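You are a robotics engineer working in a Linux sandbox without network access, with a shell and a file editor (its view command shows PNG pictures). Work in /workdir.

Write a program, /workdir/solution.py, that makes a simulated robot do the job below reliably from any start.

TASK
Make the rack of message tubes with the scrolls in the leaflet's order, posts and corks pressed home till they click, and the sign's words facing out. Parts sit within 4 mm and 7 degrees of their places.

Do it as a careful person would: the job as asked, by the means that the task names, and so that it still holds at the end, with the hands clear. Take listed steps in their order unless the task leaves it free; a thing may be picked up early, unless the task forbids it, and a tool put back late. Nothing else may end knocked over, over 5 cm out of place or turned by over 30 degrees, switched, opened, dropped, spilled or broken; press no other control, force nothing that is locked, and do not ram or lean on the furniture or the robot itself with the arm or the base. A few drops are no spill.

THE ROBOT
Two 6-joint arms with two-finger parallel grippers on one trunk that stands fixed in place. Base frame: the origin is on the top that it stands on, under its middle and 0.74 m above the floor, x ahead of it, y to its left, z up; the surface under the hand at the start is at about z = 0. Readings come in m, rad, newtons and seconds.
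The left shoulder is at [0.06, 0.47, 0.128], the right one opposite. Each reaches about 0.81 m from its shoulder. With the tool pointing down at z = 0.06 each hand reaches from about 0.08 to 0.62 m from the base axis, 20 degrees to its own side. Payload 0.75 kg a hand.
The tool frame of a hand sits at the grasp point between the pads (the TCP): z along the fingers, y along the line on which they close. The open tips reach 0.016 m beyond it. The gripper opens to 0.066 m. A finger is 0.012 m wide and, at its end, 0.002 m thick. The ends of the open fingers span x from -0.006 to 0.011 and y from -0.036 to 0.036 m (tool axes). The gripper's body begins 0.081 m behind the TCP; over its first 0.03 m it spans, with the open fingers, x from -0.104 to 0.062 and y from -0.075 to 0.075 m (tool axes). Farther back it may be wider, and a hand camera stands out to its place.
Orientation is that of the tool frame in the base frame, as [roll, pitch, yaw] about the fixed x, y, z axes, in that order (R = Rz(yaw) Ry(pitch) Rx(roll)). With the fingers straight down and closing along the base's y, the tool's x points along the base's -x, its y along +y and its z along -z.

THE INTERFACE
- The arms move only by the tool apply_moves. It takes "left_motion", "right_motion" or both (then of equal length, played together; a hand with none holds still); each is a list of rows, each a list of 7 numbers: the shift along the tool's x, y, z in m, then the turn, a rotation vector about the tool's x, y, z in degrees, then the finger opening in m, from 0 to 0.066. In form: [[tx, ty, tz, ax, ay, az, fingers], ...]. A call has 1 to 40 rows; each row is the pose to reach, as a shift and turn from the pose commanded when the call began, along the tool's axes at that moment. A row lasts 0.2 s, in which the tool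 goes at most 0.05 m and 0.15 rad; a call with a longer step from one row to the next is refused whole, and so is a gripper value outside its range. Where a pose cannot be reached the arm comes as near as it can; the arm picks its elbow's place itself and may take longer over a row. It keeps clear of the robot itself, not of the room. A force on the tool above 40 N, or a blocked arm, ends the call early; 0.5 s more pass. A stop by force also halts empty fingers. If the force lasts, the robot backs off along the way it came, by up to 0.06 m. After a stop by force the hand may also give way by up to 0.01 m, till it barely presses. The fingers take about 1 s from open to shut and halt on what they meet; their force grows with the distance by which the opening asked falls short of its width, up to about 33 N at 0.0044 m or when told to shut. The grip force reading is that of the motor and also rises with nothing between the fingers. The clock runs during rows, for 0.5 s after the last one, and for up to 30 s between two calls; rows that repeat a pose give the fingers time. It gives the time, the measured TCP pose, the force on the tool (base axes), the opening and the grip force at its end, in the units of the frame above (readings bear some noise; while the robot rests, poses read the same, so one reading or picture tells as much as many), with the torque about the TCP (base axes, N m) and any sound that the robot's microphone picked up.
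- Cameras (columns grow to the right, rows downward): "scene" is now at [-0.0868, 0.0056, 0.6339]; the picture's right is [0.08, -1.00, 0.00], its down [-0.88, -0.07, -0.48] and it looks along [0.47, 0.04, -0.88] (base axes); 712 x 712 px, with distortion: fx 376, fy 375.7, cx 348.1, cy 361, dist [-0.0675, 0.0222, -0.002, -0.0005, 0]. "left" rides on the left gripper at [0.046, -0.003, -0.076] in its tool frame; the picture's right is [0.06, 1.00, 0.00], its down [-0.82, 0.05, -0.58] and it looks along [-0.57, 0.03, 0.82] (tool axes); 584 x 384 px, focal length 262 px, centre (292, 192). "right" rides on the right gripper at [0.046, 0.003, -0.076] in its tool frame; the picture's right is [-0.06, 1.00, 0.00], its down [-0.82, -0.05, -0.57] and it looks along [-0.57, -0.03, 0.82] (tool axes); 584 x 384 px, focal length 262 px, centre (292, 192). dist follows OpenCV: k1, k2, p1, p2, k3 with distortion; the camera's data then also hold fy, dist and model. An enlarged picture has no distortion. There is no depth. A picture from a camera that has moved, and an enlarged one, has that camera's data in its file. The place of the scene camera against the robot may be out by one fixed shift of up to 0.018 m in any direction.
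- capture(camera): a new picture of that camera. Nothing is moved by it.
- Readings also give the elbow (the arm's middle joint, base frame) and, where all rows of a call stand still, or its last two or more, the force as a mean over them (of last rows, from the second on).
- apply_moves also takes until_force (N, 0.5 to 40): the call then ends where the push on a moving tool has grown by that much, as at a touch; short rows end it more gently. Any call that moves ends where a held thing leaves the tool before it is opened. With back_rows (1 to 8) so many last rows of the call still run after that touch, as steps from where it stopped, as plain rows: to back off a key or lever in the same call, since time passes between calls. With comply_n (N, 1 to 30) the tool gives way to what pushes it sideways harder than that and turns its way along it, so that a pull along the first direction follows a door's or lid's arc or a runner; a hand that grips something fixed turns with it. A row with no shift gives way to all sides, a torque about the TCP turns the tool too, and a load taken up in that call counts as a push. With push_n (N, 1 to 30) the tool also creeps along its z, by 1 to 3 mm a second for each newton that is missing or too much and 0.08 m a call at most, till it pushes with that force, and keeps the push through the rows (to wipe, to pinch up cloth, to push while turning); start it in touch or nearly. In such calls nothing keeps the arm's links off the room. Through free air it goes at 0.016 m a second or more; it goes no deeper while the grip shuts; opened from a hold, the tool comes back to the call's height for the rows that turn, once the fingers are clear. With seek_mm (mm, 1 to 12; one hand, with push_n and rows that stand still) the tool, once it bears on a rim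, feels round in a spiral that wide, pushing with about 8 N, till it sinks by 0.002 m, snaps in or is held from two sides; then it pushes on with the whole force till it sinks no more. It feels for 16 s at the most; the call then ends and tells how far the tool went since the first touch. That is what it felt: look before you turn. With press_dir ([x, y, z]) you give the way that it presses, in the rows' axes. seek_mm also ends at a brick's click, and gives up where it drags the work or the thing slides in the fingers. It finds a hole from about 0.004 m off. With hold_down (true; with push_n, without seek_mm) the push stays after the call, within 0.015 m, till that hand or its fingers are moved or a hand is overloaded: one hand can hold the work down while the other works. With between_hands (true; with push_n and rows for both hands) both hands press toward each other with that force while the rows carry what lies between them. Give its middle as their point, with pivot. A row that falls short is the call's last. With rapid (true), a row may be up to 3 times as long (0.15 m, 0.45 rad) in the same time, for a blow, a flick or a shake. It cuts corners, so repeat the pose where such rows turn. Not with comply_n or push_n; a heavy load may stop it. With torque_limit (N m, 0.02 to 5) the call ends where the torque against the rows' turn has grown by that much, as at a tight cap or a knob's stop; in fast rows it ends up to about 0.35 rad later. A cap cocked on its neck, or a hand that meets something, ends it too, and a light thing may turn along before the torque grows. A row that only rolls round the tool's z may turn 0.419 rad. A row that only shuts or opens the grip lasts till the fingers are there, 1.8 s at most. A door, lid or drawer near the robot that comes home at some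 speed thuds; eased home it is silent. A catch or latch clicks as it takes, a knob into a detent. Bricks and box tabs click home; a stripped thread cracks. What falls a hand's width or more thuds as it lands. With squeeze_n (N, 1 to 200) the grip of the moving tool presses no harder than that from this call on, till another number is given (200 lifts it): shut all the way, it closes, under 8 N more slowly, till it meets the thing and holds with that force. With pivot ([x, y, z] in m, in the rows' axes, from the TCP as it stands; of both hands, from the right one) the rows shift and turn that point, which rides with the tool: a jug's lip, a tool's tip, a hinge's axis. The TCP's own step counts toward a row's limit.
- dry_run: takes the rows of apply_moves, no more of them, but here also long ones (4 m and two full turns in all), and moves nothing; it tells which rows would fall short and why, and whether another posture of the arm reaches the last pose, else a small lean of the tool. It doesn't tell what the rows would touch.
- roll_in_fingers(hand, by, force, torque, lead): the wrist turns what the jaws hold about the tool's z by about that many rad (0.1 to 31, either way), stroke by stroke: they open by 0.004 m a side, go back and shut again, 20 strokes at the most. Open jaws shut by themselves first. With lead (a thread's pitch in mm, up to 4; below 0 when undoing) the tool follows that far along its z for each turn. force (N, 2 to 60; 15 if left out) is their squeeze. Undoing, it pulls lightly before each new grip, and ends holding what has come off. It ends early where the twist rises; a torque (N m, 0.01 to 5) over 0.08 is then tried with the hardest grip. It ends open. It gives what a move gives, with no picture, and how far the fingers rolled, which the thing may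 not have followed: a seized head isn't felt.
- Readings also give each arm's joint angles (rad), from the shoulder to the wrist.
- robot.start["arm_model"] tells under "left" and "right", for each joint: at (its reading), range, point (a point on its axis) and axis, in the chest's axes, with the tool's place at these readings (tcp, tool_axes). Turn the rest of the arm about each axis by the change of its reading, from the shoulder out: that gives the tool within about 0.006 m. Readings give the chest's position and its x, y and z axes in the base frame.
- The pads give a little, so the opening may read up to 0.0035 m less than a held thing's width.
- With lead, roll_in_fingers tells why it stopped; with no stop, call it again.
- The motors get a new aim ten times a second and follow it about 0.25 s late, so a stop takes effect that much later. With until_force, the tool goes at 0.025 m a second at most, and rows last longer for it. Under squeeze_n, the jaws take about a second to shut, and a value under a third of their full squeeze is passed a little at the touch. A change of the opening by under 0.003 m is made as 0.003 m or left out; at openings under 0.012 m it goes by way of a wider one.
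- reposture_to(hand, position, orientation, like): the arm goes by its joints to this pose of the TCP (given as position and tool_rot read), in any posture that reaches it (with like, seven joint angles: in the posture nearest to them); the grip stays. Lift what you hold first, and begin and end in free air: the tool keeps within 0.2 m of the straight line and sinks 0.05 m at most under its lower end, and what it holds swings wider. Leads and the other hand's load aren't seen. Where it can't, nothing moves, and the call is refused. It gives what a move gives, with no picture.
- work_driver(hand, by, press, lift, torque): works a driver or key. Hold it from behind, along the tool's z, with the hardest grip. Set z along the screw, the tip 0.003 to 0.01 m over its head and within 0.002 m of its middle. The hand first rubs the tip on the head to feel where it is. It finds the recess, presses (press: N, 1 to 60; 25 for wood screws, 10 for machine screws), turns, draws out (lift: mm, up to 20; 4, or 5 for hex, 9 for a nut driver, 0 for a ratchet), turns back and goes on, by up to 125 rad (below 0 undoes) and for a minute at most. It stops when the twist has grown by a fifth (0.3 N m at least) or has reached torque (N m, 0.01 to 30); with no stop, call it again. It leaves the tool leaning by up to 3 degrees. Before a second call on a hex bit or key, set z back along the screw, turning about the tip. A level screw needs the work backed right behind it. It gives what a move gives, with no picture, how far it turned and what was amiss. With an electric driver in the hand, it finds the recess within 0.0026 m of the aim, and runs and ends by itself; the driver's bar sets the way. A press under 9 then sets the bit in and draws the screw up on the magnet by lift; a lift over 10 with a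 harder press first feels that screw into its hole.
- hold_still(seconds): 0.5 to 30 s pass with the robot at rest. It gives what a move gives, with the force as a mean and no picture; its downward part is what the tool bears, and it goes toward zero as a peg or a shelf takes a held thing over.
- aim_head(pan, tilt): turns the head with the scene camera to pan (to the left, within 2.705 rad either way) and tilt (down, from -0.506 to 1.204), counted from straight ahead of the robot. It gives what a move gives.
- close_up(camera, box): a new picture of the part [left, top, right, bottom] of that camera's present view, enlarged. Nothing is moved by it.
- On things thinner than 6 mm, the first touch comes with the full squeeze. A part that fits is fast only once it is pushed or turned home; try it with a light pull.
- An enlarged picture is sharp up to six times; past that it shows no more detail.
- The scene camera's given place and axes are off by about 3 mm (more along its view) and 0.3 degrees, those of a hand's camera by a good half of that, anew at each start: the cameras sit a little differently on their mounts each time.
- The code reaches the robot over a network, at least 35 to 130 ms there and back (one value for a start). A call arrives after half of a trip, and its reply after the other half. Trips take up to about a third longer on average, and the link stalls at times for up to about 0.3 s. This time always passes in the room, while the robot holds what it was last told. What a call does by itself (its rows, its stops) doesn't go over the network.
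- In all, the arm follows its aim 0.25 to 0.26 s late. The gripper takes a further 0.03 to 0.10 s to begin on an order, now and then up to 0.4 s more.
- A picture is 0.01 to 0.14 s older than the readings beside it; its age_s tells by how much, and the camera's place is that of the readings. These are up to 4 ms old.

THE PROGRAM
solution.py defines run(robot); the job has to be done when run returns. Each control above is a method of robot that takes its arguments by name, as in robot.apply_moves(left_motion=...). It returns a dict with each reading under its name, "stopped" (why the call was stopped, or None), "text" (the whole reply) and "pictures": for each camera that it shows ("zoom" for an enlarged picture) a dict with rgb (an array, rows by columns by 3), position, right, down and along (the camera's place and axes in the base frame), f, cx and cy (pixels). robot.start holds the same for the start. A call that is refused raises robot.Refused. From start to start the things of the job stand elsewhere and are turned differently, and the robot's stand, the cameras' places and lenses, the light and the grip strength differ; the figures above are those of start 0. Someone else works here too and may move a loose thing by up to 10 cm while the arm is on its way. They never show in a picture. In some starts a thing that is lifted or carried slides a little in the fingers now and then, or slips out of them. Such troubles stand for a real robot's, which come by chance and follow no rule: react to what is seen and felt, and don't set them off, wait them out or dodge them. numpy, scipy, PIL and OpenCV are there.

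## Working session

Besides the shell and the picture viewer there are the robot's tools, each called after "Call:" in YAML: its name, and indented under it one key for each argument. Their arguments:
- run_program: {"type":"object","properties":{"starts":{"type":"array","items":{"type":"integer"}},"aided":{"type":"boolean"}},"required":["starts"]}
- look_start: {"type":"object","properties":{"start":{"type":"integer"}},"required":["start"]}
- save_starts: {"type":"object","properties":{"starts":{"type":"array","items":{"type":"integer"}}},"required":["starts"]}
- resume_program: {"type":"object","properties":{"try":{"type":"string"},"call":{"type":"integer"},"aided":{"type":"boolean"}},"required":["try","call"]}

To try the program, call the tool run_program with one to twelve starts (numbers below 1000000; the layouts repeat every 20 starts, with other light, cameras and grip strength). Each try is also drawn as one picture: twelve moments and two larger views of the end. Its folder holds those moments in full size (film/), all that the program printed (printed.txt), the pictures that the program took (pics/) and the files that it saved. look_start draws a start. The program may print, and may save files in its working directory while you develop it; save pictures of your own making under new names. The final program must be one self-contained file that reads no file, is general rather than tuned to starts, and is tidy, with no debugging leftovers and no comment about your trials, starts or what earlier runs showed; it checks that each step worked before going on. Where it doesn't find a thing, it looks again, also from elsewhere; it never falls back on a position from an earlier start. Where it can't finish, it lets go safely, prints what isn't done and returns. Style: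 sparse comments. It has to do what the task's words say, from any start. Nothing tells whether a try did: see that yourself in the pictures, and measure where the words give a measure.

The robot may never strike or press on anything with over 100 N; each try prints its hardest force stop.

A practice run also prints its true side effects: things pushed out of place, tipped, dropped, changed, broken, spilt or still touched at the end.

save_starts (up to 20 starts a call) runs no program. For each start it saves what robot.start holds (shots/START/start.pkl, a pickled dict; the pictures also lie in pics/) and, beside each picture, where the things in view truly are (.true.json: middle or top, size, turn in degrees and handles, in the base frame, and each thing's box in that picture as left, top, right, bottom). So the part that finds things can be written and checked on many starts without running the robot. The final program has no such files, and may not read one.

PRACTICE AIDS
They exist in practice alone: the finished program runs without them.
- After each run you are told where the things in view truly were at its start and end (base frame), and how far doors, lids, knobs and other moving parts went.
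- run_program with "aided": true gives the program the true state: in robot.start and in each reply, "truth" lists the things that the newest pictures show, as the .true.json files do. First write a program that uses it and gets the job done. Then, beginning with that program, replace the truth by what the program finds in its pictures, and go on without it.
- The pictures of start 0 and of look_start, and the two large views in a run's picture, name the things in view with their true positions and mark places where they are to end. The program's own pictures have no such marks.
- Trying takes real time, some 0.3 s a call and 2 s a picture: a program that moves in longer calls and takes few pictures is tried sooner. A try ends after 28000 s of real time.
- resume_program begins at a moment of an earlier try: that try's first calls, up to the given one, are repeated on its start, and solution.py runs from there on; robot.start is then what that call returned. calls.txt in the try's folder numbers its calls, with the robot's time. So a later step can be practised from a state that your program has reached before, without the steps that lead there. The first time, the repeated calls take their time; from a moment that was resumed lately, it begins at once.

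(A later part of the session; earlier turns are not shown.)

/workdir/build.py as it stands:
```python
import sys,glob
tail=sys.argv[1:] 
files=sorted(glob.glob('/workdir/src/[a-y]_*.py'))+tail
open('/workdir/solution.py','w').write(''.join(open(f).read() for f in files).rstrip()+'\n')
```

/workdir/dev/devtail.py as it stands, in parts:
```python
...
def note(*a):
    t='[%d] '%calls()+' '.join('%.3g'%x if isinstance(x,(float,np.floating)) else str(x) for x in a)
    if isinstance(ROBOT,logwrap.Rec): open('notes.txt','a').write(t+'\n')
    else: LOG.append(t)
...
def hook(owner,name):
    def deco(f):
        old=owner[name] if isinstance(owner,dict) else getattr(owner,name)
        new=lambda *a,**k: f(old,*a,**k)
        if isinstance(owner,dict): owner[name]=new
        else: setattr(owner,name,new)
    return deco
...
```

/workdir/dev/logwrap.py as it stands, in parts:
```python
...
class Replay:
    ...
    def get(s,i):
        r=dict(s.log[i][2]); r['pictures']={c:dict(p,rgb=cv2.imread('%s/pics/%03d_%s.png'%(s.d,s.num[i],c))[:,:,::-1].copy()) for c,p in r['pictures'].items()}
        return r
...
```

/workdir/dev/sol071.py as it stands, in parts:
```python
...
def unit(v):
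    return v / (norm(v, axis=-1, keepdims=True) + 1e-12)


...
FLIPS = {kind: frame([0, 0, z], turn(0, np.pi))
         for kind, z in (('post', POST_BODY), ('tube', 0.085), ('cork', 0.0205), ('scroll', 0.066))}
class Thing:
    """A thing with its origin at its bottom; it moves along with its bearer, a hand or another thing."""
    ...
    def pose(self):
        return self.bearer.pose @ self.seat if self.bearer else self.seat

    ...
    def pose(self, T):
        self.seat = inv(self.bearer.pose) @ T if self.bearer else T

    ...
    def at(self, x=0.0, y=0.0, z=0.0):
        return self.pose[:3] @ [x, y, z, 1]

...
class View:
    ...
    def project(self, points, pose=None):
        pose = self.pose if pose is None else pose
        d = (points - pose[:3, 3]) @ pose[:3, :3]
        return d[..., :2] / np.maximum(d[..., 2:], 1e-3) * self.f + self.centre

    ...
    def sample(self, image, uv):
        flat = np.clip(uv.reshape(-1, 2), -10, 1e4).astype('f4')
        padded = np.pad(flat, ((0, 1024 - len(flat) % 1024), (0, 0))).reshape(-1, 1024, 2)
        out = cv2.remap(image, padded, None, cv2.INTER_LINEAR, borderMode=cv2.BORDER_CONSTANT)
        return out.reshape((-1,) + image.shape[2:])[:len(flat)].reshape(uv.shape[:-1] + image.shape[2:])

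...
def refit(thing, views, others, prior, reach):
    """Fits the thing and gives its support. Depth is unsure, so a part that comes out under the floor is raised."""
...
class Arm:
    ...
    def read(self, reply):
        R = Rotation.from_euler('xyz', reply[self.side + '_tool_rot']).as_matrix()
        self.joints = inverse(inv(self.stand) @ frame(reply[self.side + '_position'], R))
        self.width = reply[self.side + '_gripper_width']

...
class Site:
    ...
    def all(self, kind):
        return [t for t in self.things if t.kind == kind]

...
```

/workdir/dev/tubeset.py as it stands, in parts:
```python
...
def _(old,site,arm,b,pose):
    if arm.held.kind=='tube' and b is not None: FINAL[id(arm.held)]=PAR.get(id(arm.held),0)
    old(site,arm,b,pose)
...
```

```bash
cd /workdir && cat > dev/t1.py <<'E'
import glob,pickle,sys
exec(open('/workdir/dev/sol071.py').read())
def load():
    R=[]
    for f in sorted(glob.glob('/workdir/dev/tubes/*.pkl')):
        for r in pickle.load(open(f,'rb')):
            if r['right'] is None: continue
            v=View(dict(f=r['f'],rgb=r['rgb'],cx=r['centre'][0]+.5,cy=r['centre'][1]+.5),r['eye'])
            v.free=r['free'].astype('f4'); v.tones=r['tones'].astype('f4')
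            t=Thing('tube',r['pose'] if r['right'] else r['pose']@FLIPS['tube'])
            r['v'],r['t']=v,t; r['lying']=abs(t.pose[2,2])<.7; R.append(r)
    return R
def veil(view,t,z,inward,img=None):
    img=view.tones if img is None else img
    end=t.at(z=z); ray=unit(end-view.eye); a=inward*t.pose[:3,2]
    side=unit(np.cross(ray,a)); ahead=unit(a-ray*(ray@a)); k=abs(ray@a)
    half=0.010*k
    out=[]
    for mid,spread in ((0,0.45*half),(1.3*half+0.005,0.002)):
        rows=end+np.outer(mid+np.linspace(-1,1,3)*spread,ahead)
        on,off=(view.project(rows[:,None]+np.outer(u,side)) for u in (np.linspace(-.006,.006,7),[-.0165,-.0155,.0155,.0165]))
        a_,b_=view.sample(img,on),view.sample(img,off); fa,fb=view.sample(view.free,on)>.9,view.sample(view.free,off)>.9
        d=norm(a_[:,:,None]-b_[:,None],axis=-1); ok=fa[:,:,None]&fb[:,None]
        out.append((np.median(d[ok]) if ok.sum()>20 else np.nan))
    return out[0],out[1],k
if __name__=='__main__':
    R=load(); print(len(R))
    import collections
    Gs=collections.defaultdict(list)
    for r in R:
        top=veil(r['v'],r['t'],0.085,-1); bot=veil(r['v'],r['t'],0.002,1)
        r['top'],r['bot']=top,bot
        Gs[r['ctx'],r['hand'],r['lying']].append(r)
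    for k,rs in sorted(Gs.items()):
        print(k,len(rs))
        for e in ('top','bot'):
            a=np.array([r[e] for r in rs]); ok=np.isfinite(a).all(1)&(a[:,2]>.2)&(a[:,1]>.1)
            if ok.sum(): print('   ',e,ok.sum(),np.percentile(a[ok,0]/a[ok,1],[2,10,25,50,75,90,98]).round(2),'d',np.median(a[ok,1]).round(2))
E
python3 dev/t1.py
```

```text
1219
('hold', False, np.False_) 137
    top 1 [0.16 0.16 0.16 0.16 0.16 0.16 0.16] d 0.69
    bot 123 [0.34 0.38 0.42 0.49 0.62 0.72 0.8 ] d 0.66
('hold', False, np.True_) 12
    top 1 [0.89 0.89 0.89 0.89 0.89 0.89 0.89] d 0.65
    bot 1 [0.92 0.92 0.92 0.92 0.92 0.92 0.92] d 0.6
('hold', True, np.False_) 137
    bot 128 [0.55 0.64 0.77 0.98 1.28 1.66 2.48] d 0.4
('hold', True, np.True_) 12
    top 2 [1.19 1.2  1.23 1.26 1.3  1.33 1.34] d 0.14
    bot 6 [1.03 1.04 1.07 1.13 1.16 1.18 1.19] d 0.57
('inspect', False, np.False_) 135
    top 37 [0.69 0.86 1.19 1.36 1.59 1.96 2.66] d 0.39
('inspect', True, np.False_) 135
    top 129 [0.66 0.83 1.24 1.77 2.48 3.44 4.04] d 0.29
    bot 49 [0.08 0.08 0.12 0.17 0.24 0.46 0.91] d 0.15
('see', False, np.False_) 118
    top 64 [0.29 0.52 0.64 0.7  0.83 1.07 1.58] d 0.3
    bot 118 [0.05 0.9  0.97 1.03 1.22 1.96 3.23] d 0.57
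('see', False, np.True_) 31
    top 18 [0.49 0.61 0.64 0.74 0.9  0.91 0.92] d 0.32
    bot 29 [0.63 0.88 0.93 0.97 1.01 1.04 1.25] d 0.37
('see', True, np.False_) 118
    top 114 [0.19 0.28 0.45 0.61 0.82 1.03 2.27] d 0.51
    bot 62 [0.97 1.13 1.2  1.43 1.88 2.47 3.01] d 0.4
('see', True, np.True_) 31
    top 19 [0.35 0.49 0.54 0.69 0.76 0.83 1.01] d 0.29
    bot 29 [0.71 0.9  0.93 0.98 1.03 1.98 2.18] d 0.35
('survey', False, np.False_) 117
    top 104 [0.14 0.4  0.61 0.74 0.87 1.2  2.3 ] d 0.34
    bot 117 [0.84 0.95 0.98 1.04 1.21 2.17 3.67] d 0.58
('survey', False, np.True_) 16
    top 16 [0.57 0.58 0.6  0.62 0.69 0.75 0.84] d 0.29
    bot 16 [0.78 0.8  0.9  0.92 0.99 1.04 1.09] d 0.31
('survey', True, np.False_) 198
    top 165 [0.18 0.42 0.57 0.77 0.96 1.42 2.23] d 0.34
    bot 187 [0.31 0.91 1.01 1.15 1.59 2.47 3.65] d 0.43
('survey', True, np.True_) 22
    top 19 [0.42 0.45 0.53 0.62 0.67 0.7  0.76] d 0.24
    bot 20 [0.64 0.76 0.89 0.94 1.03 1.1  1.19] d 0.26
```

```bash
cd /workdir && ls shots | tr '\n' ' '; python3 - <<'E'
import json,glob
for s in range(20):
    f=glob.glob('/workdir/shots/%d/pics/*scene*.true.json'%s)
    if not f: continue
    T=json.load(open(f[0])); T=T if isinstance(T,list) else T.get('things',T)
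    print(s,[(round(t['middle'][0],2),round(t['middle'][1],2),round(t['middle'][2],3)) for t in T if 'tube' in t['name'] and 'middle' in t and t['middle'][2]<.035 and 'block' not in t['name']])
E
cat dev/devtail.py dev/droptail.py; cat dev/tubeset.log | tail -12
```

```text
0 1 10 11 12 13 14 15 16 17 18 19 2 203 3 4 5 6 7 8 9 0 []
1 []
2 []
3 []
4 []
5 []
6 []
7 []
8 []
9 []
10 []
11 []
12 []
13 []
14 []
15 []
16 []
17 []
18 []
19 []


import sys,os,time,pickle,traceback,functools; sys.path.insert(0,'/workdir/dev')
import logwrap
np.set_printoptions(precision=1,suppress=True,linewidth=200)
QUIET=[]; IMG={}; ROBOT=None; LOG=[]; SITE=None
def calls(): return len(ROBOT.log)-1 if isinstance(ROBOT,logwrap.Rec) else ROBOT.i
def note(*a):
    t='[%d] '%calls()+' '.join('%.3g'%x if isinstance(x,(float,np.floating)) else str(x) for x in a)
    if isinstance(ROBOT,logwrap.Rec): open('notes.txt','a').write(t+'\n')
    else: LOG.append(t)
def picture(view,things,col=(255,0,0)):
    img=IMG.get(id(view.rgb),(0,None))[1]
    for t in things: img=logwrap.draw(view,placed(t.pose,visible_edges(view,t,SITE.things if SITE and t.bearer not in SITE.arms else [])[0]),col,img=img)
    if len(IMG)>6: IMG.pop(next(iter(IMG)))
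    IMG[id(view.rgb)]=view.rgb,img; d='' if isinstance(ROBOT,logwrap.Rec) else '/workdir/v/'
    cv2.imwrite(d+'o%04d%s.jpg'%(calls(),'s'*(view.rgb.shape[1]!=584)),(view.rgb if img is None else img)[:,:,::-1],[1,92])
def wrap(robot):
    global ROBOT
    ROBOT=robot if isinstance(robot,logwrap.Replay) else logwrap.Rec(robot); return ROBOT
def hook(owner,name):
    def deco(f):
        old=owner[name] if isinstance(owner,dict) else getattr(owner,name)
        new=lambda *a,**k: f(old,*a,**k)
        if isinstance(owner,dict): owner[name]=new
        else: setattr(owner,name,new)
    return deco
G=globals()
@hook(G,'refit')
def _(old,thing,views,others,prior,reach):
    c=frame([0,0,thing.length/2]); b=thing.pose@c; r=old(thing,views,others,prior,reach)
    note('  fit',thing.kind,'r%d'%(reach*1e3),offset(thing.pose@c,b)*1e3,r,'' if getattr(views[0],'located',1) else 'unlocated')
    for v in views:
        if reach<.01 and not QUIET: picture(v,[thing],(255,255,0) if thing.bearer in SITE.arms else (255,0,0))
    return r
@hook(Arm,'peck')
def _(old,s,goal,*a):
    old(s,goal,*a); note('  peck',-s.error(goal,s.held.seat[:3,3] if s.held else np.zeros(3))*1e3,'push %.1f'%s.push)
@hook(G,'enter')
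def _(old,arm,*a,**k):
    note('ENTER',arm.held.kind,arm.side,'tilt',tilt(arm.pose)); r=old(arm,*a,**k); note('ENTERED',int(r)); return r
@hook(G,'let_go')
def _(old,site,arm,b,pose):
    note('LETGO',arm.held.kind,(arm.held.at()-pose[:3,3])*1e3); old(site,arm,b,pose)
@hook(Arm,'sink')
def _(old,s,goal,about,*a):
    n=calls(); r=old(s,goal,about,*a); note('  sink',calls()-n,-s.error(goal,about)*1e3,'push %.1f'%s.push,s.robot.heard); return r
@hook(Arm,'bear')
def _(old,s,f,about,*a):
    old(s,f,about,*a); note('   bear',f,-s.error(a[0],about)*1e3,'F',ROBOT.log[-1][2][s.side+'_ft_force'] if isinstance(ROBOT,logwrap.Rec) else '',s.robot.heard)
@hook(Arm,'grip')
def _(old,s,*a,**k):
    old(s,*a,**k); note('  grip',a[0]*1e3,s.width*1e3)
def tilt(T): return round(np.arccos(-T[2,2])/DEG)
@hook(G,'plan')
def _(old,site,things,goal,*a,**k):
    t=time.process_time(); r=old(site,things,goal,*a,**k)
    if r[1]: note('PLAN',r[1].kind,'cost',r[0],r[2].side,'from',r[1].middle*1e3,'up %.1f'%r[1].pose[2,2],'pitch',round(np.arctan2(-r[3][0,2],-r[3][2,2])/DEG),'goal' if r[4] is goal else (r[4][:3,3]*1e3,round(r[4][2,2])),'cpu %.1f'%(time.process_time()-t))
    else: note('PLAN none',things[0].kind)
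    return r
@hook(Site,'survey')
def _(old,s,*a):
    QUIET.append(1)
    try: r=old(s,*a)
    finally: QUIET.pop()
    note('SURVEY',' '.join('%s%s:%.2f'%(t.kind[0],(t.middle*1e3).round().astype(int),t.score) for t in s.things if t.kind in ROUND and not t.bearer and hasattr(t,'score'))); picture(s.scene,s.things); return r
@hook(Site,'in_order')
def _(old,s,h):
    r=old(s,h); note('ORDER',[[tuple(x) for x in h].index(x) for x in r],np.array(r).ravel()*100); return r
@hook(G,'withdraw')
def _(old,s):
    note('RECOVER'); return old(s)
@hook(G,'sign_faces')
def _(old,*a):
    r=old(*a); note('  faces',r*1e3); return r
@hook(G,'inspect')
def _(old,s,part,y):
    r=old(s,part,y); note('INSPECT',part.kind,int(r[0]),r[1]*1e3); return r
@hook(G,'refit_ends')
def _(old,t,*a):
    z=t.pose[:3,2].copy(); s=t.surety; r=old(t,*a)
    if t.surety!=s: note('ENDS',t.kind,'up %.1f'%t.pose[2,2],s,t.surety,'FLIPPED'*int(z@t.pose[:3,2]<0))
    return r
@hook(Site,'__init__')
def _(old,s,*a):
    global SITE; SITE=s; old(s,*a)
@hook(Setback,'__init__')
def _(old,s,*a):
    old(s,*a); note('SETBACK',*a)
def dump(site,k):
    L=site.robot; keep=L.robot,L.start,getattr(site,'scene',None); L.robot=L.start=site.scene=None
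    try: open('state%02d_%d.pkl'%(k,calls()),'wb').write(logwrap.dumps(site,G))
    finally:
        L.robot,L.start,site.scene=keep
STEP=[0]
@hook(G,'persist')
def _(old,site,action,*a):
    if isinstance(ROBOT,logwrap.Rec): dump(site,STEP[0]); ROBOT.save()
    note('STEP',STEP[0],*a[:2]); STEP[0]+=1
    return old(site,action,*a)
@hook(G,'run')
def _(old,robot):
    global SITE
    robot=wrap(robot)
    try:
        if os.path.exists('/workdir/dev/force.py') and robot.start['t']>1:
            exec(open('/workdir/dev/force.py').read(),G,dict(robot=robot))
        elif os.path.exists('/workdir/dev/resume.txt') and robot.start['t']>1:
            f=[l for l in open('/workdir/dev/resume.txt').read().split() if abs(pickle.load(open(os.path.dirname(l)+'/log.pkl','rb'))[int(l[:-4].split('_')[-1])][2]['t']-robot.start['t'])<.2][0]
            site=SITE=logwrap.loads(open(f,'rb').read(),G); site.robot.robot=robot; STEP[0]=int(os.path.basename(f)[5:7])
            for step in list(steps(site))[STEP[0]:]: persist(site,*step)
            retire(site)
        else: old(robot)
    except Trouble as e: print('not done',e)
    except logwrap.Done: raise
    except Exception as e: note(traceback.format_exc()); print('CRASH',repr(e)[:200])
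    finally: robot.save()
RNG=np.random.default_rng(int(os.getcwd().split('start')[-1]) if 'start' in os.getcwd() else 0); DROPPED=set()
P_DROP={'plate':.9,'tube':.35,'scroll':.4,'post':.35,'cork':.25,'sign':0}
@hook(G,'pick')
def _(old,site,arm,thing,hold):
    old(site,arm,thing,hold)
    if STEP[0] not in DROPPED:
        DROPPED.add(STEP[0])
        if RNG.random()<P_DROP[thing.kind]:
            h=RNG.uniform(.025,.09); arm.line(lifted(arm.pose,h)); note('DROP',thing.kind,h*1e3)
            arm.grip(2*thing.radius+.006); arm.grip(0)
            raise Setback('DROP '+thing.kind)
setback: stopped in row 8 (left hand): the held thing left the tool; the commanded pose is now the measured one
058_start120 46 5 0
058_start124 45 5 0
058_start125 45 5 0
058_start126 44 5 0
setback: the post is not where it was
058_start128 49 5 3
setback: the post is not where it was
058_start140 46 5 0
setback: the post is not where it was
058_start153 44 5 0
058_start169 53 5 0
```

```bash
cd /workdir && ls shots/15 shots/15/pics; python3 - <<'E'
import json,glob
f=glob.glob('/workdir/shots/15/**/*scene*true*',recursive=True); print(f)
print(open(f[0]).read()[:900])
E
```

```text
shots/15:
pics
start.pkl

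shots/15/pics:
000_left.json
000_left.png
000_left.true.json
000_right.json
000_right.png
000_right.true.json
000_scene.json
000_scene.png
000_scene.true.json
['/workdir/shots/15/pics/000_scene.true.json']
{"time_s": 0.0, "things": [{"name": "rack top plate", "centre": [0.27, -0.035, 0.021], "size": [0.25, 0.044, 0.006], "yaw": -90.0, "tilt": 0, "foot_top_z": [0.018, 0.024], "box": [302, 394, 436, 417]}, {"name": "message tube", "centre": [0.491, 0.279, 0.053], "size": [0.026, 0.024, 0.085], "yaw": 70.0, "tilt": 0, "foot_top_z": [0.01, 0.095], "box": [213, 289, 234, 325]}, {"name": "pink message scroll", "centre": [0.437, -0.342, 0.046], "size": [0.013, 0.013, 0.066], "yaw": -90.0, "tilt": 0, "foot_top_z": [0.013, 0.079], "box": [506, 320, 521, 339]}, {"name": "message tube", "centre": [0.333, 0.416, 0.012], "size": [0.026, 0.024, 0.085], "yaw": 0.0, "tilt": 90, "foot_top_z": [-0.005, 0.03], "box": [124, 370, 171, 383]}, {"name": "yellow message scroll", "centre": [0.437, -0.201, 0.046], "size": [0.013, 0.013, 0.066], "yaw": -90.0, "tilt": 0, "foot_top_z": [0.013, 0.079], "box": [442, 319,
```

```bash
cd /workdir && python3 - <<'E'
import json,glob
for s in range(20):
    T=json.load(open('/workdir/shots/%d/pics/000_scene.true.json'%s))['things']
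    print(s,[(t['centre'],t['yaw']) for t in T if t['name']=='message tube' and t['tilt']>10])
E
cat > dev/fliptail.py <<'E'
@hook(G,'refit_ends')
def _(old,t,views,others,prior,reach):
    if t.kind!='tube' or not (t.lying or hasattr(t,'forced')): return old(t,views,others,prior,reach)
    if not hasattr(t,'forced'):
        old(t,views,others,prior,reach); t.forced=1; t.pose=t.pose@FLIPS['tube']; note('FORCED FLIP')
    return refit(t,views,others,prior,reach)
@hook(G,'steps')
def _(old,site): return itertools.islice(old(site),10)
E
python3 build.py dev/devtail.py dev/fliptail.py
```

```text
0 [([0.507, 0.474, 0.012], -176.0)]
1 []
2 [([0.378, 0.465, 0.012], -1.0)]
3 [([0.584, 0.303, 0.012], 84.0)]
4 []
5 [([0.575, 0.407, 0.012], 90.0)]
6 [([0.412, 0.465, 0.012], -5.0)]
7 []
8 [([0.382, 0.466, 0.012], -6.0)]
9 [([0.577, 0.259, 0.012], -95.0), ([0.583, 0.329, 0.012], 90.0)]
10 []
11 []
12 []
13 []
14 []
15 [([0.333, 0.416, 0.012], 0.0), ([0.505, 0.419, 0.012], 178.0)]
16 [([0.398, 0.427, 0.012], 163.0)]
17 [([0.527, 0.468, 0.012], 176.0), ([0.434, 0.468, 0.012], 0.0)]
18 []
19 []
```

Call:
run_program:
  starts: [9,15,17,37,3,6]
  aided: true

```text
start 9: the program ran to its end; ended at 510 s after 372 calls; force stops 0; side effects: none; picture: runs/074_start9/film.png
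truly, at the start (base frame, m): rack top plate middle [0.27, 0.015, 0.021], turned -90.0 degrees; message tube middle [0.577, 0.259, 0.012], turned -95.0 degrees; pink message scroll middle [0.437, -0.292, 0.046], turned -90.0 degrees; message tube middle [0.32, 0.429, 0.043], turned -52.0 degrees; yellow message scroll middle [0.437, -0.151, 0.046], turned -90.0 degrees; message tube middle [0.583, 0.329, 0.012], turned 90.0 degrees; green message scroll middle [0.437, -0.339, 0.046], turned -90.0 degrees; message tube middle [0.508, 0.199, 0.053], turned 150.0 degrees; blue message scroll middle [0.437, -0.198, 0.046], turned -90.0 degrees; message tube middle [0.398, 0.204, 0.053], turned 42.0 degrees; purple message scroll middle [0.437, -0.245, 0.046], turned -90.0 degrees; rack sign middle [0.27, -0.225, 0.025], turned -90.0 degrees; rack post middle [0.167, 0.254, 0.009], turned 170.0 degrees; rack post middle [0.258, 0.315, 0.019], turned 58.0 degrees; cork stopper middle [0.363, 0.317, 0.021], turned 38.0 degrees; cork stopper middle [0.325, 0.271, 0.021], turned 105.0 degrees
truly, at the end (base frame, m): rack top plate middle [0.395, 0.012, 0.069], turned -92.0 degrees; message tube middle [0.398, 0.091, 0.068], turned 43.0 degrees; pink message scroll middle [0.437, -0.292, 0.046], turned -90.0 degrees; message tube middle [0.394, 0.012, 0.063], turned -105.0 degrees; yellow message scroll middle [0.437, -0.151, 0.046], turned -90.0 degrees; message tube middle [0.397, 0.052, 0.068], turned -136.0 degrees; green message scroll middle [0.437, -0.339, 0.046], turned -90.0 degrees; message tube middle [0.392, -0.028, 0.063], turned 117.0 degrees; blue message scroll middle [0.437, -0.198, 0.046], turned -90.0 degrees; message tube middle [0.391, -0.068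, 0.063], turned 19.0 degrees; purple message scroll middle [0.437, -0.245, 0.046], turned -90.0 degrees; rack sign middle [0.27, -0.225, 0.025], turned -90.0 degrees; rack post middle [0.399, 0.122, 0.051], turned 28.0 degrees; rack post middle [0.39, -0.098, 0.051], turned 142.0 degrees; cork stopper middle [0.363, 0.317, 0.021], turned 38.0 degrees; cork stopper middle [0.325, 0.271, 0.021], turned 105.0 degrees

start 15: the program ran to its end; ended at 463 s after 307 calls; force stops 0; side effects: none; picture: runs/074_start15/film.png
truly, at the start (base frame, m): rack top plate middle [0.27, -0.035, 0.021], turned -90.0 degrees; message tube middle [0.491, 0.279, 0.053], turned 70.0 degrees; pink message scroll middle [0.437, -0.342, 0.046], turned -90.0 degrees; message tube middle [0.333, 0.416, 0.012], turned 0.0 degrees; yellow message scroll middle [0.437, -0.201, 0.046], turned -90.0 degrees; message tube middle [0.505, 0.419, 0.012], turned 178.0 degrees; green message scroll middle [0.437, -0.389, 0.046], turned -90.0 degrees; message tube middle [0.506, 0.08, 0.053], turned 3.0 degrees; blue message scroll middle [0.437, -0.248, 0.046], turned -90.0 degrees; message tube middle [0.346, 0.153, 0.053], turned 57.0 degrees; purple message scroll middle [0.437, -0.295, 0.046], turned -90.0 degrees; rack sign middle [0.27, -0.275, 0.025], turned -90.0 degrees; rack post middle [0.185, 0.257, 0.013], turned -137.0 degrees; rack post middle [0.206, 0.191, 0.019], turned 131.0 degrees; cork stopper middle [0.318, 0.27, 0.021], turned 149.0 degrees; cork stopper middle [0.51, 0.202, 0.021], turned 34.0 degrees
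truly, at the end (base frame, m): rack top plate middle [0.393, -0.038, 0.069], turned -91.0 degrees; message tube middle [0.393, -0.039, 0.063], turned 29.0 degrees; pink message scroll middle [0.437, -0.342, 0.046], turned -90.0 degrees; message tube middle [0.394, 0.003, 0.067], turned -72.0 degrees; yellow message scroll middle [0.437, -0.201, 0.046], turned -90.0 degrees; message tube middle [0.394, 0.042, 0.063], turned 115.0 degrees; green message scroll middle [0.437, -0.389, 0.046], turned -90.0 degrees; message tube middle [0.393, -0.119, 0.063], turned -21.0 degrees; blue message scroll middle [0.437, -0.248, 0.046], turned -90.0 degrees; message tube middle [0.393, -0.079, 0.063], turned 46.0 degrees; purple message scroll middle [0.437, -0.295, 0.046], turned -90.0 degrees; rack sign middle [0.27, -0.275, 0.025], turned -90.0 degrees; rack post middle [0.391, -0.148, 0.051], turned 104.0 degrees; rack post middle [0.394, 0.072, 0.051], turned 74.0 degrees; cork stopper middle [0.318, 0.27, 0.021], turned 149.0 degrees; cork stopper middle [0.51, 0.202, 0.021], turned 34.0 degrees

start 17: the program ran to its end; ended at 499 s after 331 calls; force stops 0; side effects: none; picture: runs/074_start17/film.png
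truly, at the start (base frame, m): rack top plate middle [0.27, 0.015, 0.021], turned -90.0 degrees; message tube middle [0.527, 0.468, 0.012], turned 176.0 degrees; pink message scroll middle [0.437, -0.292, 0.046], turned -90.0 degrees; message tube middle [0.434, 0.468, 0.012], turned 0.0 degrees; yellow message scroll middle [0.437, -0.151, 0.046], turned -90.0 degrees; message tube middle [0.344, 0.413, 0.053], turned -117.0 degrees; green message scroll middle [0.437, -0.339, 0.046], turned -90.0 degrees; message tube middle [0.399, 0.225, 0.053], turned -113.0 degrees; blue message scroll middle [0.437, -0.198, 0.046], turned -90.0 degrees; message tube middle [0.487, 0.146, 0.053], turned -147.0 degrees; purple message scroll middle [0.437, -0.245, 0.046], turned -90.0 degrees; rack sign middle [0.27, -0.225, 0.025], turned -90.0 degrees; rack post middle [0.187, 0.097, 0.013], turned 118.0 degrees; rack post middle [0.212, 0.297, 0.019], turned 161.0 degrees; cork stopper middle [0.385, 0.303, 0.021], turned 20.0 degrees; cork stopper middle [0.52, 0.294, 0.021], turned 70.0 degrees
truly, at the end (base frame, m): rack top plate middle [0.389, 0.015, 0.069], turned -90.0 degrees; message tube middle [0.389, 0.056, 0.063], turned -172.0 degrees; pink message scroll middle [0.437, -0.292, 0.046], turned -90.0 degrees; message tube middle [0.39, 0.097, 0.063], turned -63.0 degrees; yellow message scroll middle [0.437, -0.151, 0.046], turned -90.0 degrees; message tube middle [0.389, 0.017, 0.063], turned -167.0 degrees; green message scroll middle [0.437, -0.339, 0.046], turned -90.0 degrees; message tube middle [0.389, -0.024, 0.063], turned -134.0 degrees; blue message scroll middle [0.437, -0.198, 0.046], turned -90.0 degrees; message tube middle [0.388, -0.064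, 0.063], turned -167.0 degrees; purple message scroll middle [0.437, -0.245, 0.046], turned -90.0 degrees; rack sign middle [0.27, -0.225, 0.025], turned -90.0 degrees; rack post middle [0.388, -0.094, 0.051], turned -156.0 degrees; rack post middle [0.39, 0.126, 0.051], turned 3.0 degrees; cork stopper middle [0.385, 0.303, 0.021], turned 20.0 degrees; cork stopper middle [0.52, 0.294, 0.021], turned 70.0 degrees

start 37: the program ran to its end; ended at 481 s after 332 calls; force stops 0; side effects: none; picture: runs/074_start37/film.png
truly, at the start (base frame, m): rack top plate middle [0.27, 0.015, 0.021], turned -90.0 degrees; message tube middle [0.526, 0.468, 0.012], turned 176.0 degrees; pink message scroll middle [0.437, -0.292, 0.046], turned -90.0 degrees; message tube middle [0.434, 0.469, 0.012], turned 0.0 degrees; yellow message scroll middle [0.437, -0.151, 0.046], turned -90.0 degrees; message tube middle [0.344, 0.413, 0.053], turned -117.0 degrees; green message scroll middle [0.437, -0.339, 0.046], turned -90.0 degrees; message tube middle [0.399, 0.225, 0.053], turned -113.0 degrees; blue message scroll middle [0.437, -0.198, 0.046], turned -90.0 degrees; message tube middle [0.487, 0.146, 0.053], turned -147.0 degrees; purple message scroll middle [0.437, -0.245, 0.046], turned -90.0 degrees; rack sign middle [0.27, -0.225, 0.025], turned -90.0 degrees; rack post middle [0.187, 0.097, 0.013], turned 118.0 degrees; rack post middle [0.212, 0.297, 0.019], turned 161.0 degrees; cork stopper middle [0.385, 0.303, 0.021], turned 21.0 degrees; cork stopper middle [0.52, 0.294, 0.021], turned 70.0 degrees
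truly, at the end (base frame, m): rack top plate middle [0.391, 0.017, 0.069], turned -90.0 degrees; message tube middle [0.39, 0.058, 0.063], turned -173.0 degrees; pink message scroll middle [0.437, -0.292, 0.046], turned -90.0 degrees; message tube middle [0.391, 0.097, 0.063], turned -64.0 degrees; yellow message scroll middle [0.437, -0.151, 0.046], turned -90.0 degrees; message tube middle [0.391, 0.018, 0.063], turned -167.0 degrees; green message scroll middle [0.437, -0.339, 0.046], turned -90.0 degrees; message tube middle [0.392, -0.022, 0.063], turned -134.0 degrees; blue message scroll middle [0.437, -0.198, 0.046], turned -90.0 degrees; message tube middle [0.391, -0.062, 0.063], turned -167.0 degrees; purple message scroll middle [0.437, -0.245, 0.046], turned -90.0 degrees; rack sign middle [0.27, -0.225, 0.025], turned -90.0 degrees; rack post middle [0.39, -0.092, 0.051], turned -158.0 degrees; rack post middle [0.391, 0.128, 0.051], turned 4.0 degrees; cork stopper middle [0.385, 0.303, 0.021], turned 21.0 degrees; cork stopper middle [0.52, 0.294, 0.021], turned 70.0 degrees

start 3: the program ran to its end; ended at 649 s after 415 calls; force stops 0; side effects: none; picture: runs/074_start3/film.png
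truly, at the start (base frame, m): rack top plate middle [0.27, 0.015, 0.021], turned -90.0 degrees; message tube middle [0.491, 0.413, 0.053], turned 81.0 degrees; pink message scroll middle [0.437, -0.292, 0.046], turned -90.0 degrees; message tube middle [0.584, 0.303, 0.012], turned 84.0 degrees; yellow message scroll middle [0.437, -0.151, 0.046], turned -90.0 degrees; message tube middle [0.325, 0.308, 0.053], turned -26.0 degrees; green message scroll middle [0.437, -0.339, 0.046], turned -90.0 degrees; message tube middle [0.49, 0.114, 0.053], turned -2.0 degrees; blue message scroll middle [0.437, -0.198, 0.046], turned -90.0 degrees; message tube middle [0.447, 0.119, 0.053], turned -109.0 degrees; purple message scroll middle [0.437, -0.245, 0.046], turned -90.0 degrees; rack sign middle [0.27, -0.225, 0.025], turned -90.0 degrees; rack post middle [0.214, 0.102, 0.019], turned -5.0 degrees; rack post middle [0.237, 0.319, 0.019], turned -140.0 degrees; cork stopper middle [0.346, 0.376, 0.021], turned -38.0 degrees; cork stopper middle [0.392, 0.29, 0.021], turned 95.0 degrees
truly, at the end (base frame, m): rack top plate middle [0.388, 0.014, 0.069], turned -90.0 degrees; message tube middle [0.388, 0.014, 0.063], turned 31.0 degrees; pink message scroll middle [0.437, -0.292, 0.046], turned -90.0 degrees; message tube middle [0.388, 0.094, 0.063], turned 4.0 degrees; yellow message scroll middle [0.437, -0.151, 0.046], turned -90.0 degrees; message tube middle [0.388, -0.067, 0.063], turned -57.0 degrees; green message scroll middle [0.437, -0.339, 0.046], turned -90.0 degrees; message tube middle [0.388, 0.054, 0.063], turned -23.0 degrees; blue message scroll middle [0.437, -0.198, 0.046], turned -90.0 degrees; message tube middle [0.388, -0.026, 0.063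], turned -130.0 degrees; purple message scroll middle [0.437, -0.245, 0.046], turned -90.0 degrees; rack sign middle [0.27, -0.225, 0.025], turned -90.0 degrees; rack post middle [0.388, 0.124, 0.051], turned -93.0 degrees; rack post middle [0.388, -0.096, 0.051], turned 64.0 degrees; cork stopper middle [0.346, 0.376, 0.021], turned -38.0 degrees; cork stopper middle [0.392, 0.29, 0.021], turned 95.0 degrees
setback: the tube is not where it was
setback: the tube is not where it was

start 6: the program ran to its end; ended at 756 s after 510 calls; force stops 0; side effects: none; picture: runs/074_start6/film.png
truly, at the start (base frame, m): rack top plate middle [0.27, 0.015, 0.021], turned -90.0 degrees; message tube middle [0.336, 0.277, 0.053], turned -102.0 degrees; pink message scroll middle [0.437, -0.292, 0.046], turned -90.0 degrees; message tube middle [0.412, 0.465, 0.012], turned -5.0 degrees; yellow message scroll middle [0.437, -0.151, 0.046], turned -90.0 degrees; message tube middle [0.519, 0.317, 0.053], turned -158.0 degrees; green message scroll middle [0.437, -0.339, 0.046], turned -90.0 degrees; message tube middle [0.493, 0.193, 0.053], turned -62.0 degrees; blue message scroll middle [0.437, -0.198, 0.046], turned -90.0 degrees; message tube middle [0.458, -0.016, 0.053], turned 51.0 degrees; purple message scroll middle [0.437, -0.245, 0.046], turned -90.0 degrees; rack sign middle [0.27, -0.225, 0.025], turned -90.0 degrees; rack post middle [0.184, -0.057, 0.009], turned -178.0 degrees; rack post middle [0.179, 0.008, 0.009], turned 44.0 degrees; cork stopper middle [0.508, 0.264, 0.021], turned -102.0 degrees; cork stopper middle [0.337, 0.432, 0.013], turned -180.0 degrees
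truly, at the end (base frame, m): rack top plate middle [0.388, 0.014, 0.069], turned -90.0 degrees; message tube middle [0.388, 0.014, 0.063], turned -132.0 degrees; pink message scroll middle [0.437, -0.292, 0.046], turned -90.0 degrees; message tube middle [0.388, 0.094, 0.063], turned -30.0 degrees; yellow message scroll middle [0.437, -0.151, 0.046], turned -90.0 degrees; message tube middle [0.389, -0.026, 0.063], turned 161.0 degrees; green message scroll middle [0.437, -0.339, 0.046], turned -90.0 degrees; message tube middle [0.388, 0.055, 0.063], turned -93.0 degrees; blue message scroll middle [0.437, -0.198, 0.046], turned -90.0 degrees; message tube middle [0.388, -0.065, 0.063], turned -70.0 degrees; purple message scroll middle [0.437, -0.245, 0.046], turned -90.0 degrees; rack sign middle [0.27, -0.225, 0.025], turned -90.0 degrees; rack post middle [0.388, -0.095, 0.051], turned 38.0 degrees; rack post middle [0.387, 0.125, 0.051], turned 35.0 degrees; cork stopper middle [0.508, 0.264, 0.021], turned -102.0 degrees; cork stopper middle [0.337, 0.432, 0.013], turned -180.0 degrees
setback: stopped in row 8 (left hand): the held thing left the tool; the commanded pose is now the measured one
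setback: stopped in row 8 (left hand): the held thing left the tool; the commanded pose is now the measured one
setback: the right hand was held off its way
setback: no room for the right hand with the tube
```

```bash
cd /workdir; python3 build.py; pgrep -af tubeset; tail -3 dev/tubeset.log; for d in runs/074_start*; do echo $d; grep -c 'FORCED' $d/notes.txt; grep -h 'INSPECT\|FORCED\|SETBACK' $d/notes.txt | tr '\n' ';'; echo; done
```

```text
setback: the tube can't be gripped as it is needed
setback: the tube can't be gripped as it is needed
057_start149 53 5 0
runs/074_start15
2
[40] FORCED FLIP;[40] FORCED FLIP;[128] INSPECT plate 1 -0.0985;[156] INSPECT tube 1 0.356;[186] INSPECT tube 1 0.0616;[213] INSPECT tube 1 -0.142;[273] INSPECT tube 1 0.657;[303] INSPECT tube 1 -0.79;
runs/074_start17
2
[40] FORCED FLIP;[40] FORCED FLIP;[168] INSPECT plate 1 0.209;[194] INSPECT tube 1 -0.106;[220] INSPECT tube 1 -0.0234;[247] INSPECT tube 1 -0.0137;[275] INSPECT tube 1 -0.55;[327] INSPECT tube 1 -0.695;
runs/074_start3
8
[40] FORCED FLIP;[40] FORCED FLIP;[40] FORCED FLIP;[40] FORCED FLIP;[40] FORCED FLIP;[40] FORCED FLIP;[177] INSPECT plate 1 0.128;[202] INSPECT tube 1 0.036;[231] INSPECT tube 1 -0.117;[257] INSPECT tube 1 0.148;[261] SETBACK the tube is not where it was;[299] FORCED FLIP;[327] INSPECT tube 1 -0.072;[331] SETBACK the tube is not where it was;[360] FORCED FLIP;[411] INSPECT tube 1 -0.0212;
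runs/074_start37
2
[40] FORCED FLIP;[40] FORCED FLIP;[168] INSPECT plate 1 0.043;[193] INSPECT tube 1 -0.0665;[219] INSPECT tube 1 -0.0751;[245] INSPECT tube 1 0.19;[299] INSPECT tube 1 0.143;[328] INSPECT tube 1 -2.15;
runs/074_start6
1
[40] FORCED FLIP;[137] SETBACK stopped in row 8 (left hand): the held thing left the tool; the commanded pose is now the measured one;[184] SETBACK stopped in row 8 (left hand): the held thing left the tool; the commanded pose is now the measured one;[237] INSPECT plate 1 0.429;[267] SETBACK the right hand was held off its way;[309] SETBACK no room for the right hand with the tube;[383] INSPECT tube 1 -0.263;[410] INSPECT tube 1 0.273;[436] INSPECT tube 1 0.837;[461] INSPECT tube 1 -0.316;[506] INSPECT tube 1 -1.26;
runs/074_start9
2
[40] FORCED FLIP;[40] FORCED FLIP;[171] INSPECT plate 1 0.293;[196] INSPECT tube 1 0.0895;[223] INSPECT tube 1 -0.0478;[249] INSPECT tube 1 0.212;[310] INSPECT tube 1 1.94;[368] INSPECT tube 1 3.01;
```

```bash
cd /workdir && sed -i "s/FINAL\[id(arm.held)\]=PAR.get(id(arm.held),0)/FINAL[id(arm.held)]=PAR.get(id(arm.held),0)^hasattr(arm.held,'forced')/" dev/tubeset.py && (for s in 9 15 17; do python3 dev/tubeset.py runs/074_start$s | tail -1; done) & cd /workdir; sleep 1; for s in 37 3 6; do python3 dev/tubeset.py runs/074_start$s | tail -1; done; wait; sed -n '/^\[237\]/,/^\[383\]/p' runs/074_start6/notes.txt | grep -v ' fit \|peck\|sink' | cut -c1-200
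```

```text
/074_start37 49 5 23
/074_start15 50 5 25
/074_start17 49 5 23
setback: the tube is not where it was
setback: no room for the right hand with the tube
[237] INSPECT plate 1 0.429
[237] STEP 5 tube -0.08
[237] PLAN tube cost 1.25 right from [ 92.6 -31.   52.9] up 1.0 pitch 32 goal cpu 0.6
[242] ENDS tube up 1.0 0.167 0.159 
[245]   grip 0 23.8
[251] ENDS tube up 1.0 0.159 0.145 
[251] ENTER tube right tilt 31
[265] ENTERED 1
[266] ENTER tube right tilt 36
[267] SETBACK the right hand was held off its way
[267] RECOVER
[305] SURVEY t[-29 262  53]:1.19 t[ 46 452  13]:1.00 t[128 178  52]:0.99 t[154 301  53]:0.97 c[143 249  20]:1.35 c[81 59 20]:1.33 c[ 122 -191   21]:1.29 c[  78 -392   20]:1.19 c[-28 425  13]:1.00
[305] PLAN tube cost 1.7 right from [  18.4 -137.8  172.7] up 0.8 pitch 32 goal cpu 0.1
[309] ENDS tube up 0.9 0.145 0.146 
[309] SETBACK no room for the right hand with the tube
[309] RECOVER
[347] ENDS cork up 1.0 0.1 0.313 
[347] ENDS cork up 1.0 0.1 0.196 
[347] ENDS cork up 0.0 0 0.144 
[347] ENDS cork up 1.0 0.1 0.411 
[347] ENDS cork up 1.0 0.1 0.414 
[347] SURVEY t[-29 262  53]:1.19 t[ 46 452  14]:1.00 t[128 178  52]:0.99 t[154 301  53]:0.97 c[143 249  20]:1.35 c[80 59 21]:1.33 c[  78 -392   20]:1.19 c[-28 425  13]:1.00 c[ 122 -191   21]:0.91
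[347] PLAN tube cost 4.73 right from [ -23.8 -125.2  187.6] up 0.4 pitch 54 (array([ -50., -350.,   10.]), 1) cpu 1.3
[351] ENDS tube up 1.0 0.146 0.157 
[353] LETGO tube [ 0.   0.  -0.4]
[355]   grip 35 34.7
[356] PLAN tube cost 0.917 right from [ -50.3 -350.7   52.5] up 1.0 pitch 12 goal cpu 0.2
[360] ENDS tube up 1.0 0.157 0.238 
[364]   grip 0 23.8
[369] ENDS tube up 1.0 0.238 0.147 
[369] ENTER tube right tilt 11
[374] ENTERED 1
[375] ENTER tube right tilt 11
[377] ENTERED 1
[378] LETGO tube [-0.5  0.  -0.1]
[380]   grip 35 34.7Traceback (most recent call last):
  File "/workdir/dev/tubeset.py", line 45, in <module>
    pickle.dump(REC,open('/workdir/dev/tubes/%s.pkl'%D[-12:].strip('/'),'wb'))
                    ~~~~^^^^^^^^^^^^^^^^^^^^^^^^^^^^^^^^^^^^^^^^^^^^^^^^^^^^^
FileNotFoundError: [Errno 2] No such file or directory: '/workdir/dev/tubes/s/074_start9.pkl'
Traceback (most recent call last):
  File "/workdir/dev/tubeset.py", line 45, in <module>
    pickle.dump(REC,open('/workdir/dev/tubes/%s.pkl'%D[-12:].strip('/'),'wb'))
                    ~~~~^^^^^^^^^^^^^^^^^^^^^^^^^^^^^^^^^^^^^^^^^^^^^^^^^^^^^
FileNotFoundError: [Errno 2] No such file or directory: '/workdir/dev/tubes/s/074_start3.pkl'
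Traceback (most recent call last):
  File "/workdir/dev/tubeset.py", line 45, in <module>
    pickle.dump(REC,open('/workdir/dev/tubes/%s.pkl'%D[-12:].strip('/'),'wb'))
                    ~~~~^^^^^^^^^^^^^^^^^^^^^^^^^^^^^^^^^^^^^^^^^^^^^^^^^^^^^
FileNotFoundError: [Errno 2] No such file or directory: '/workdir/dev/tubes/s/074_start6.pkl'
```

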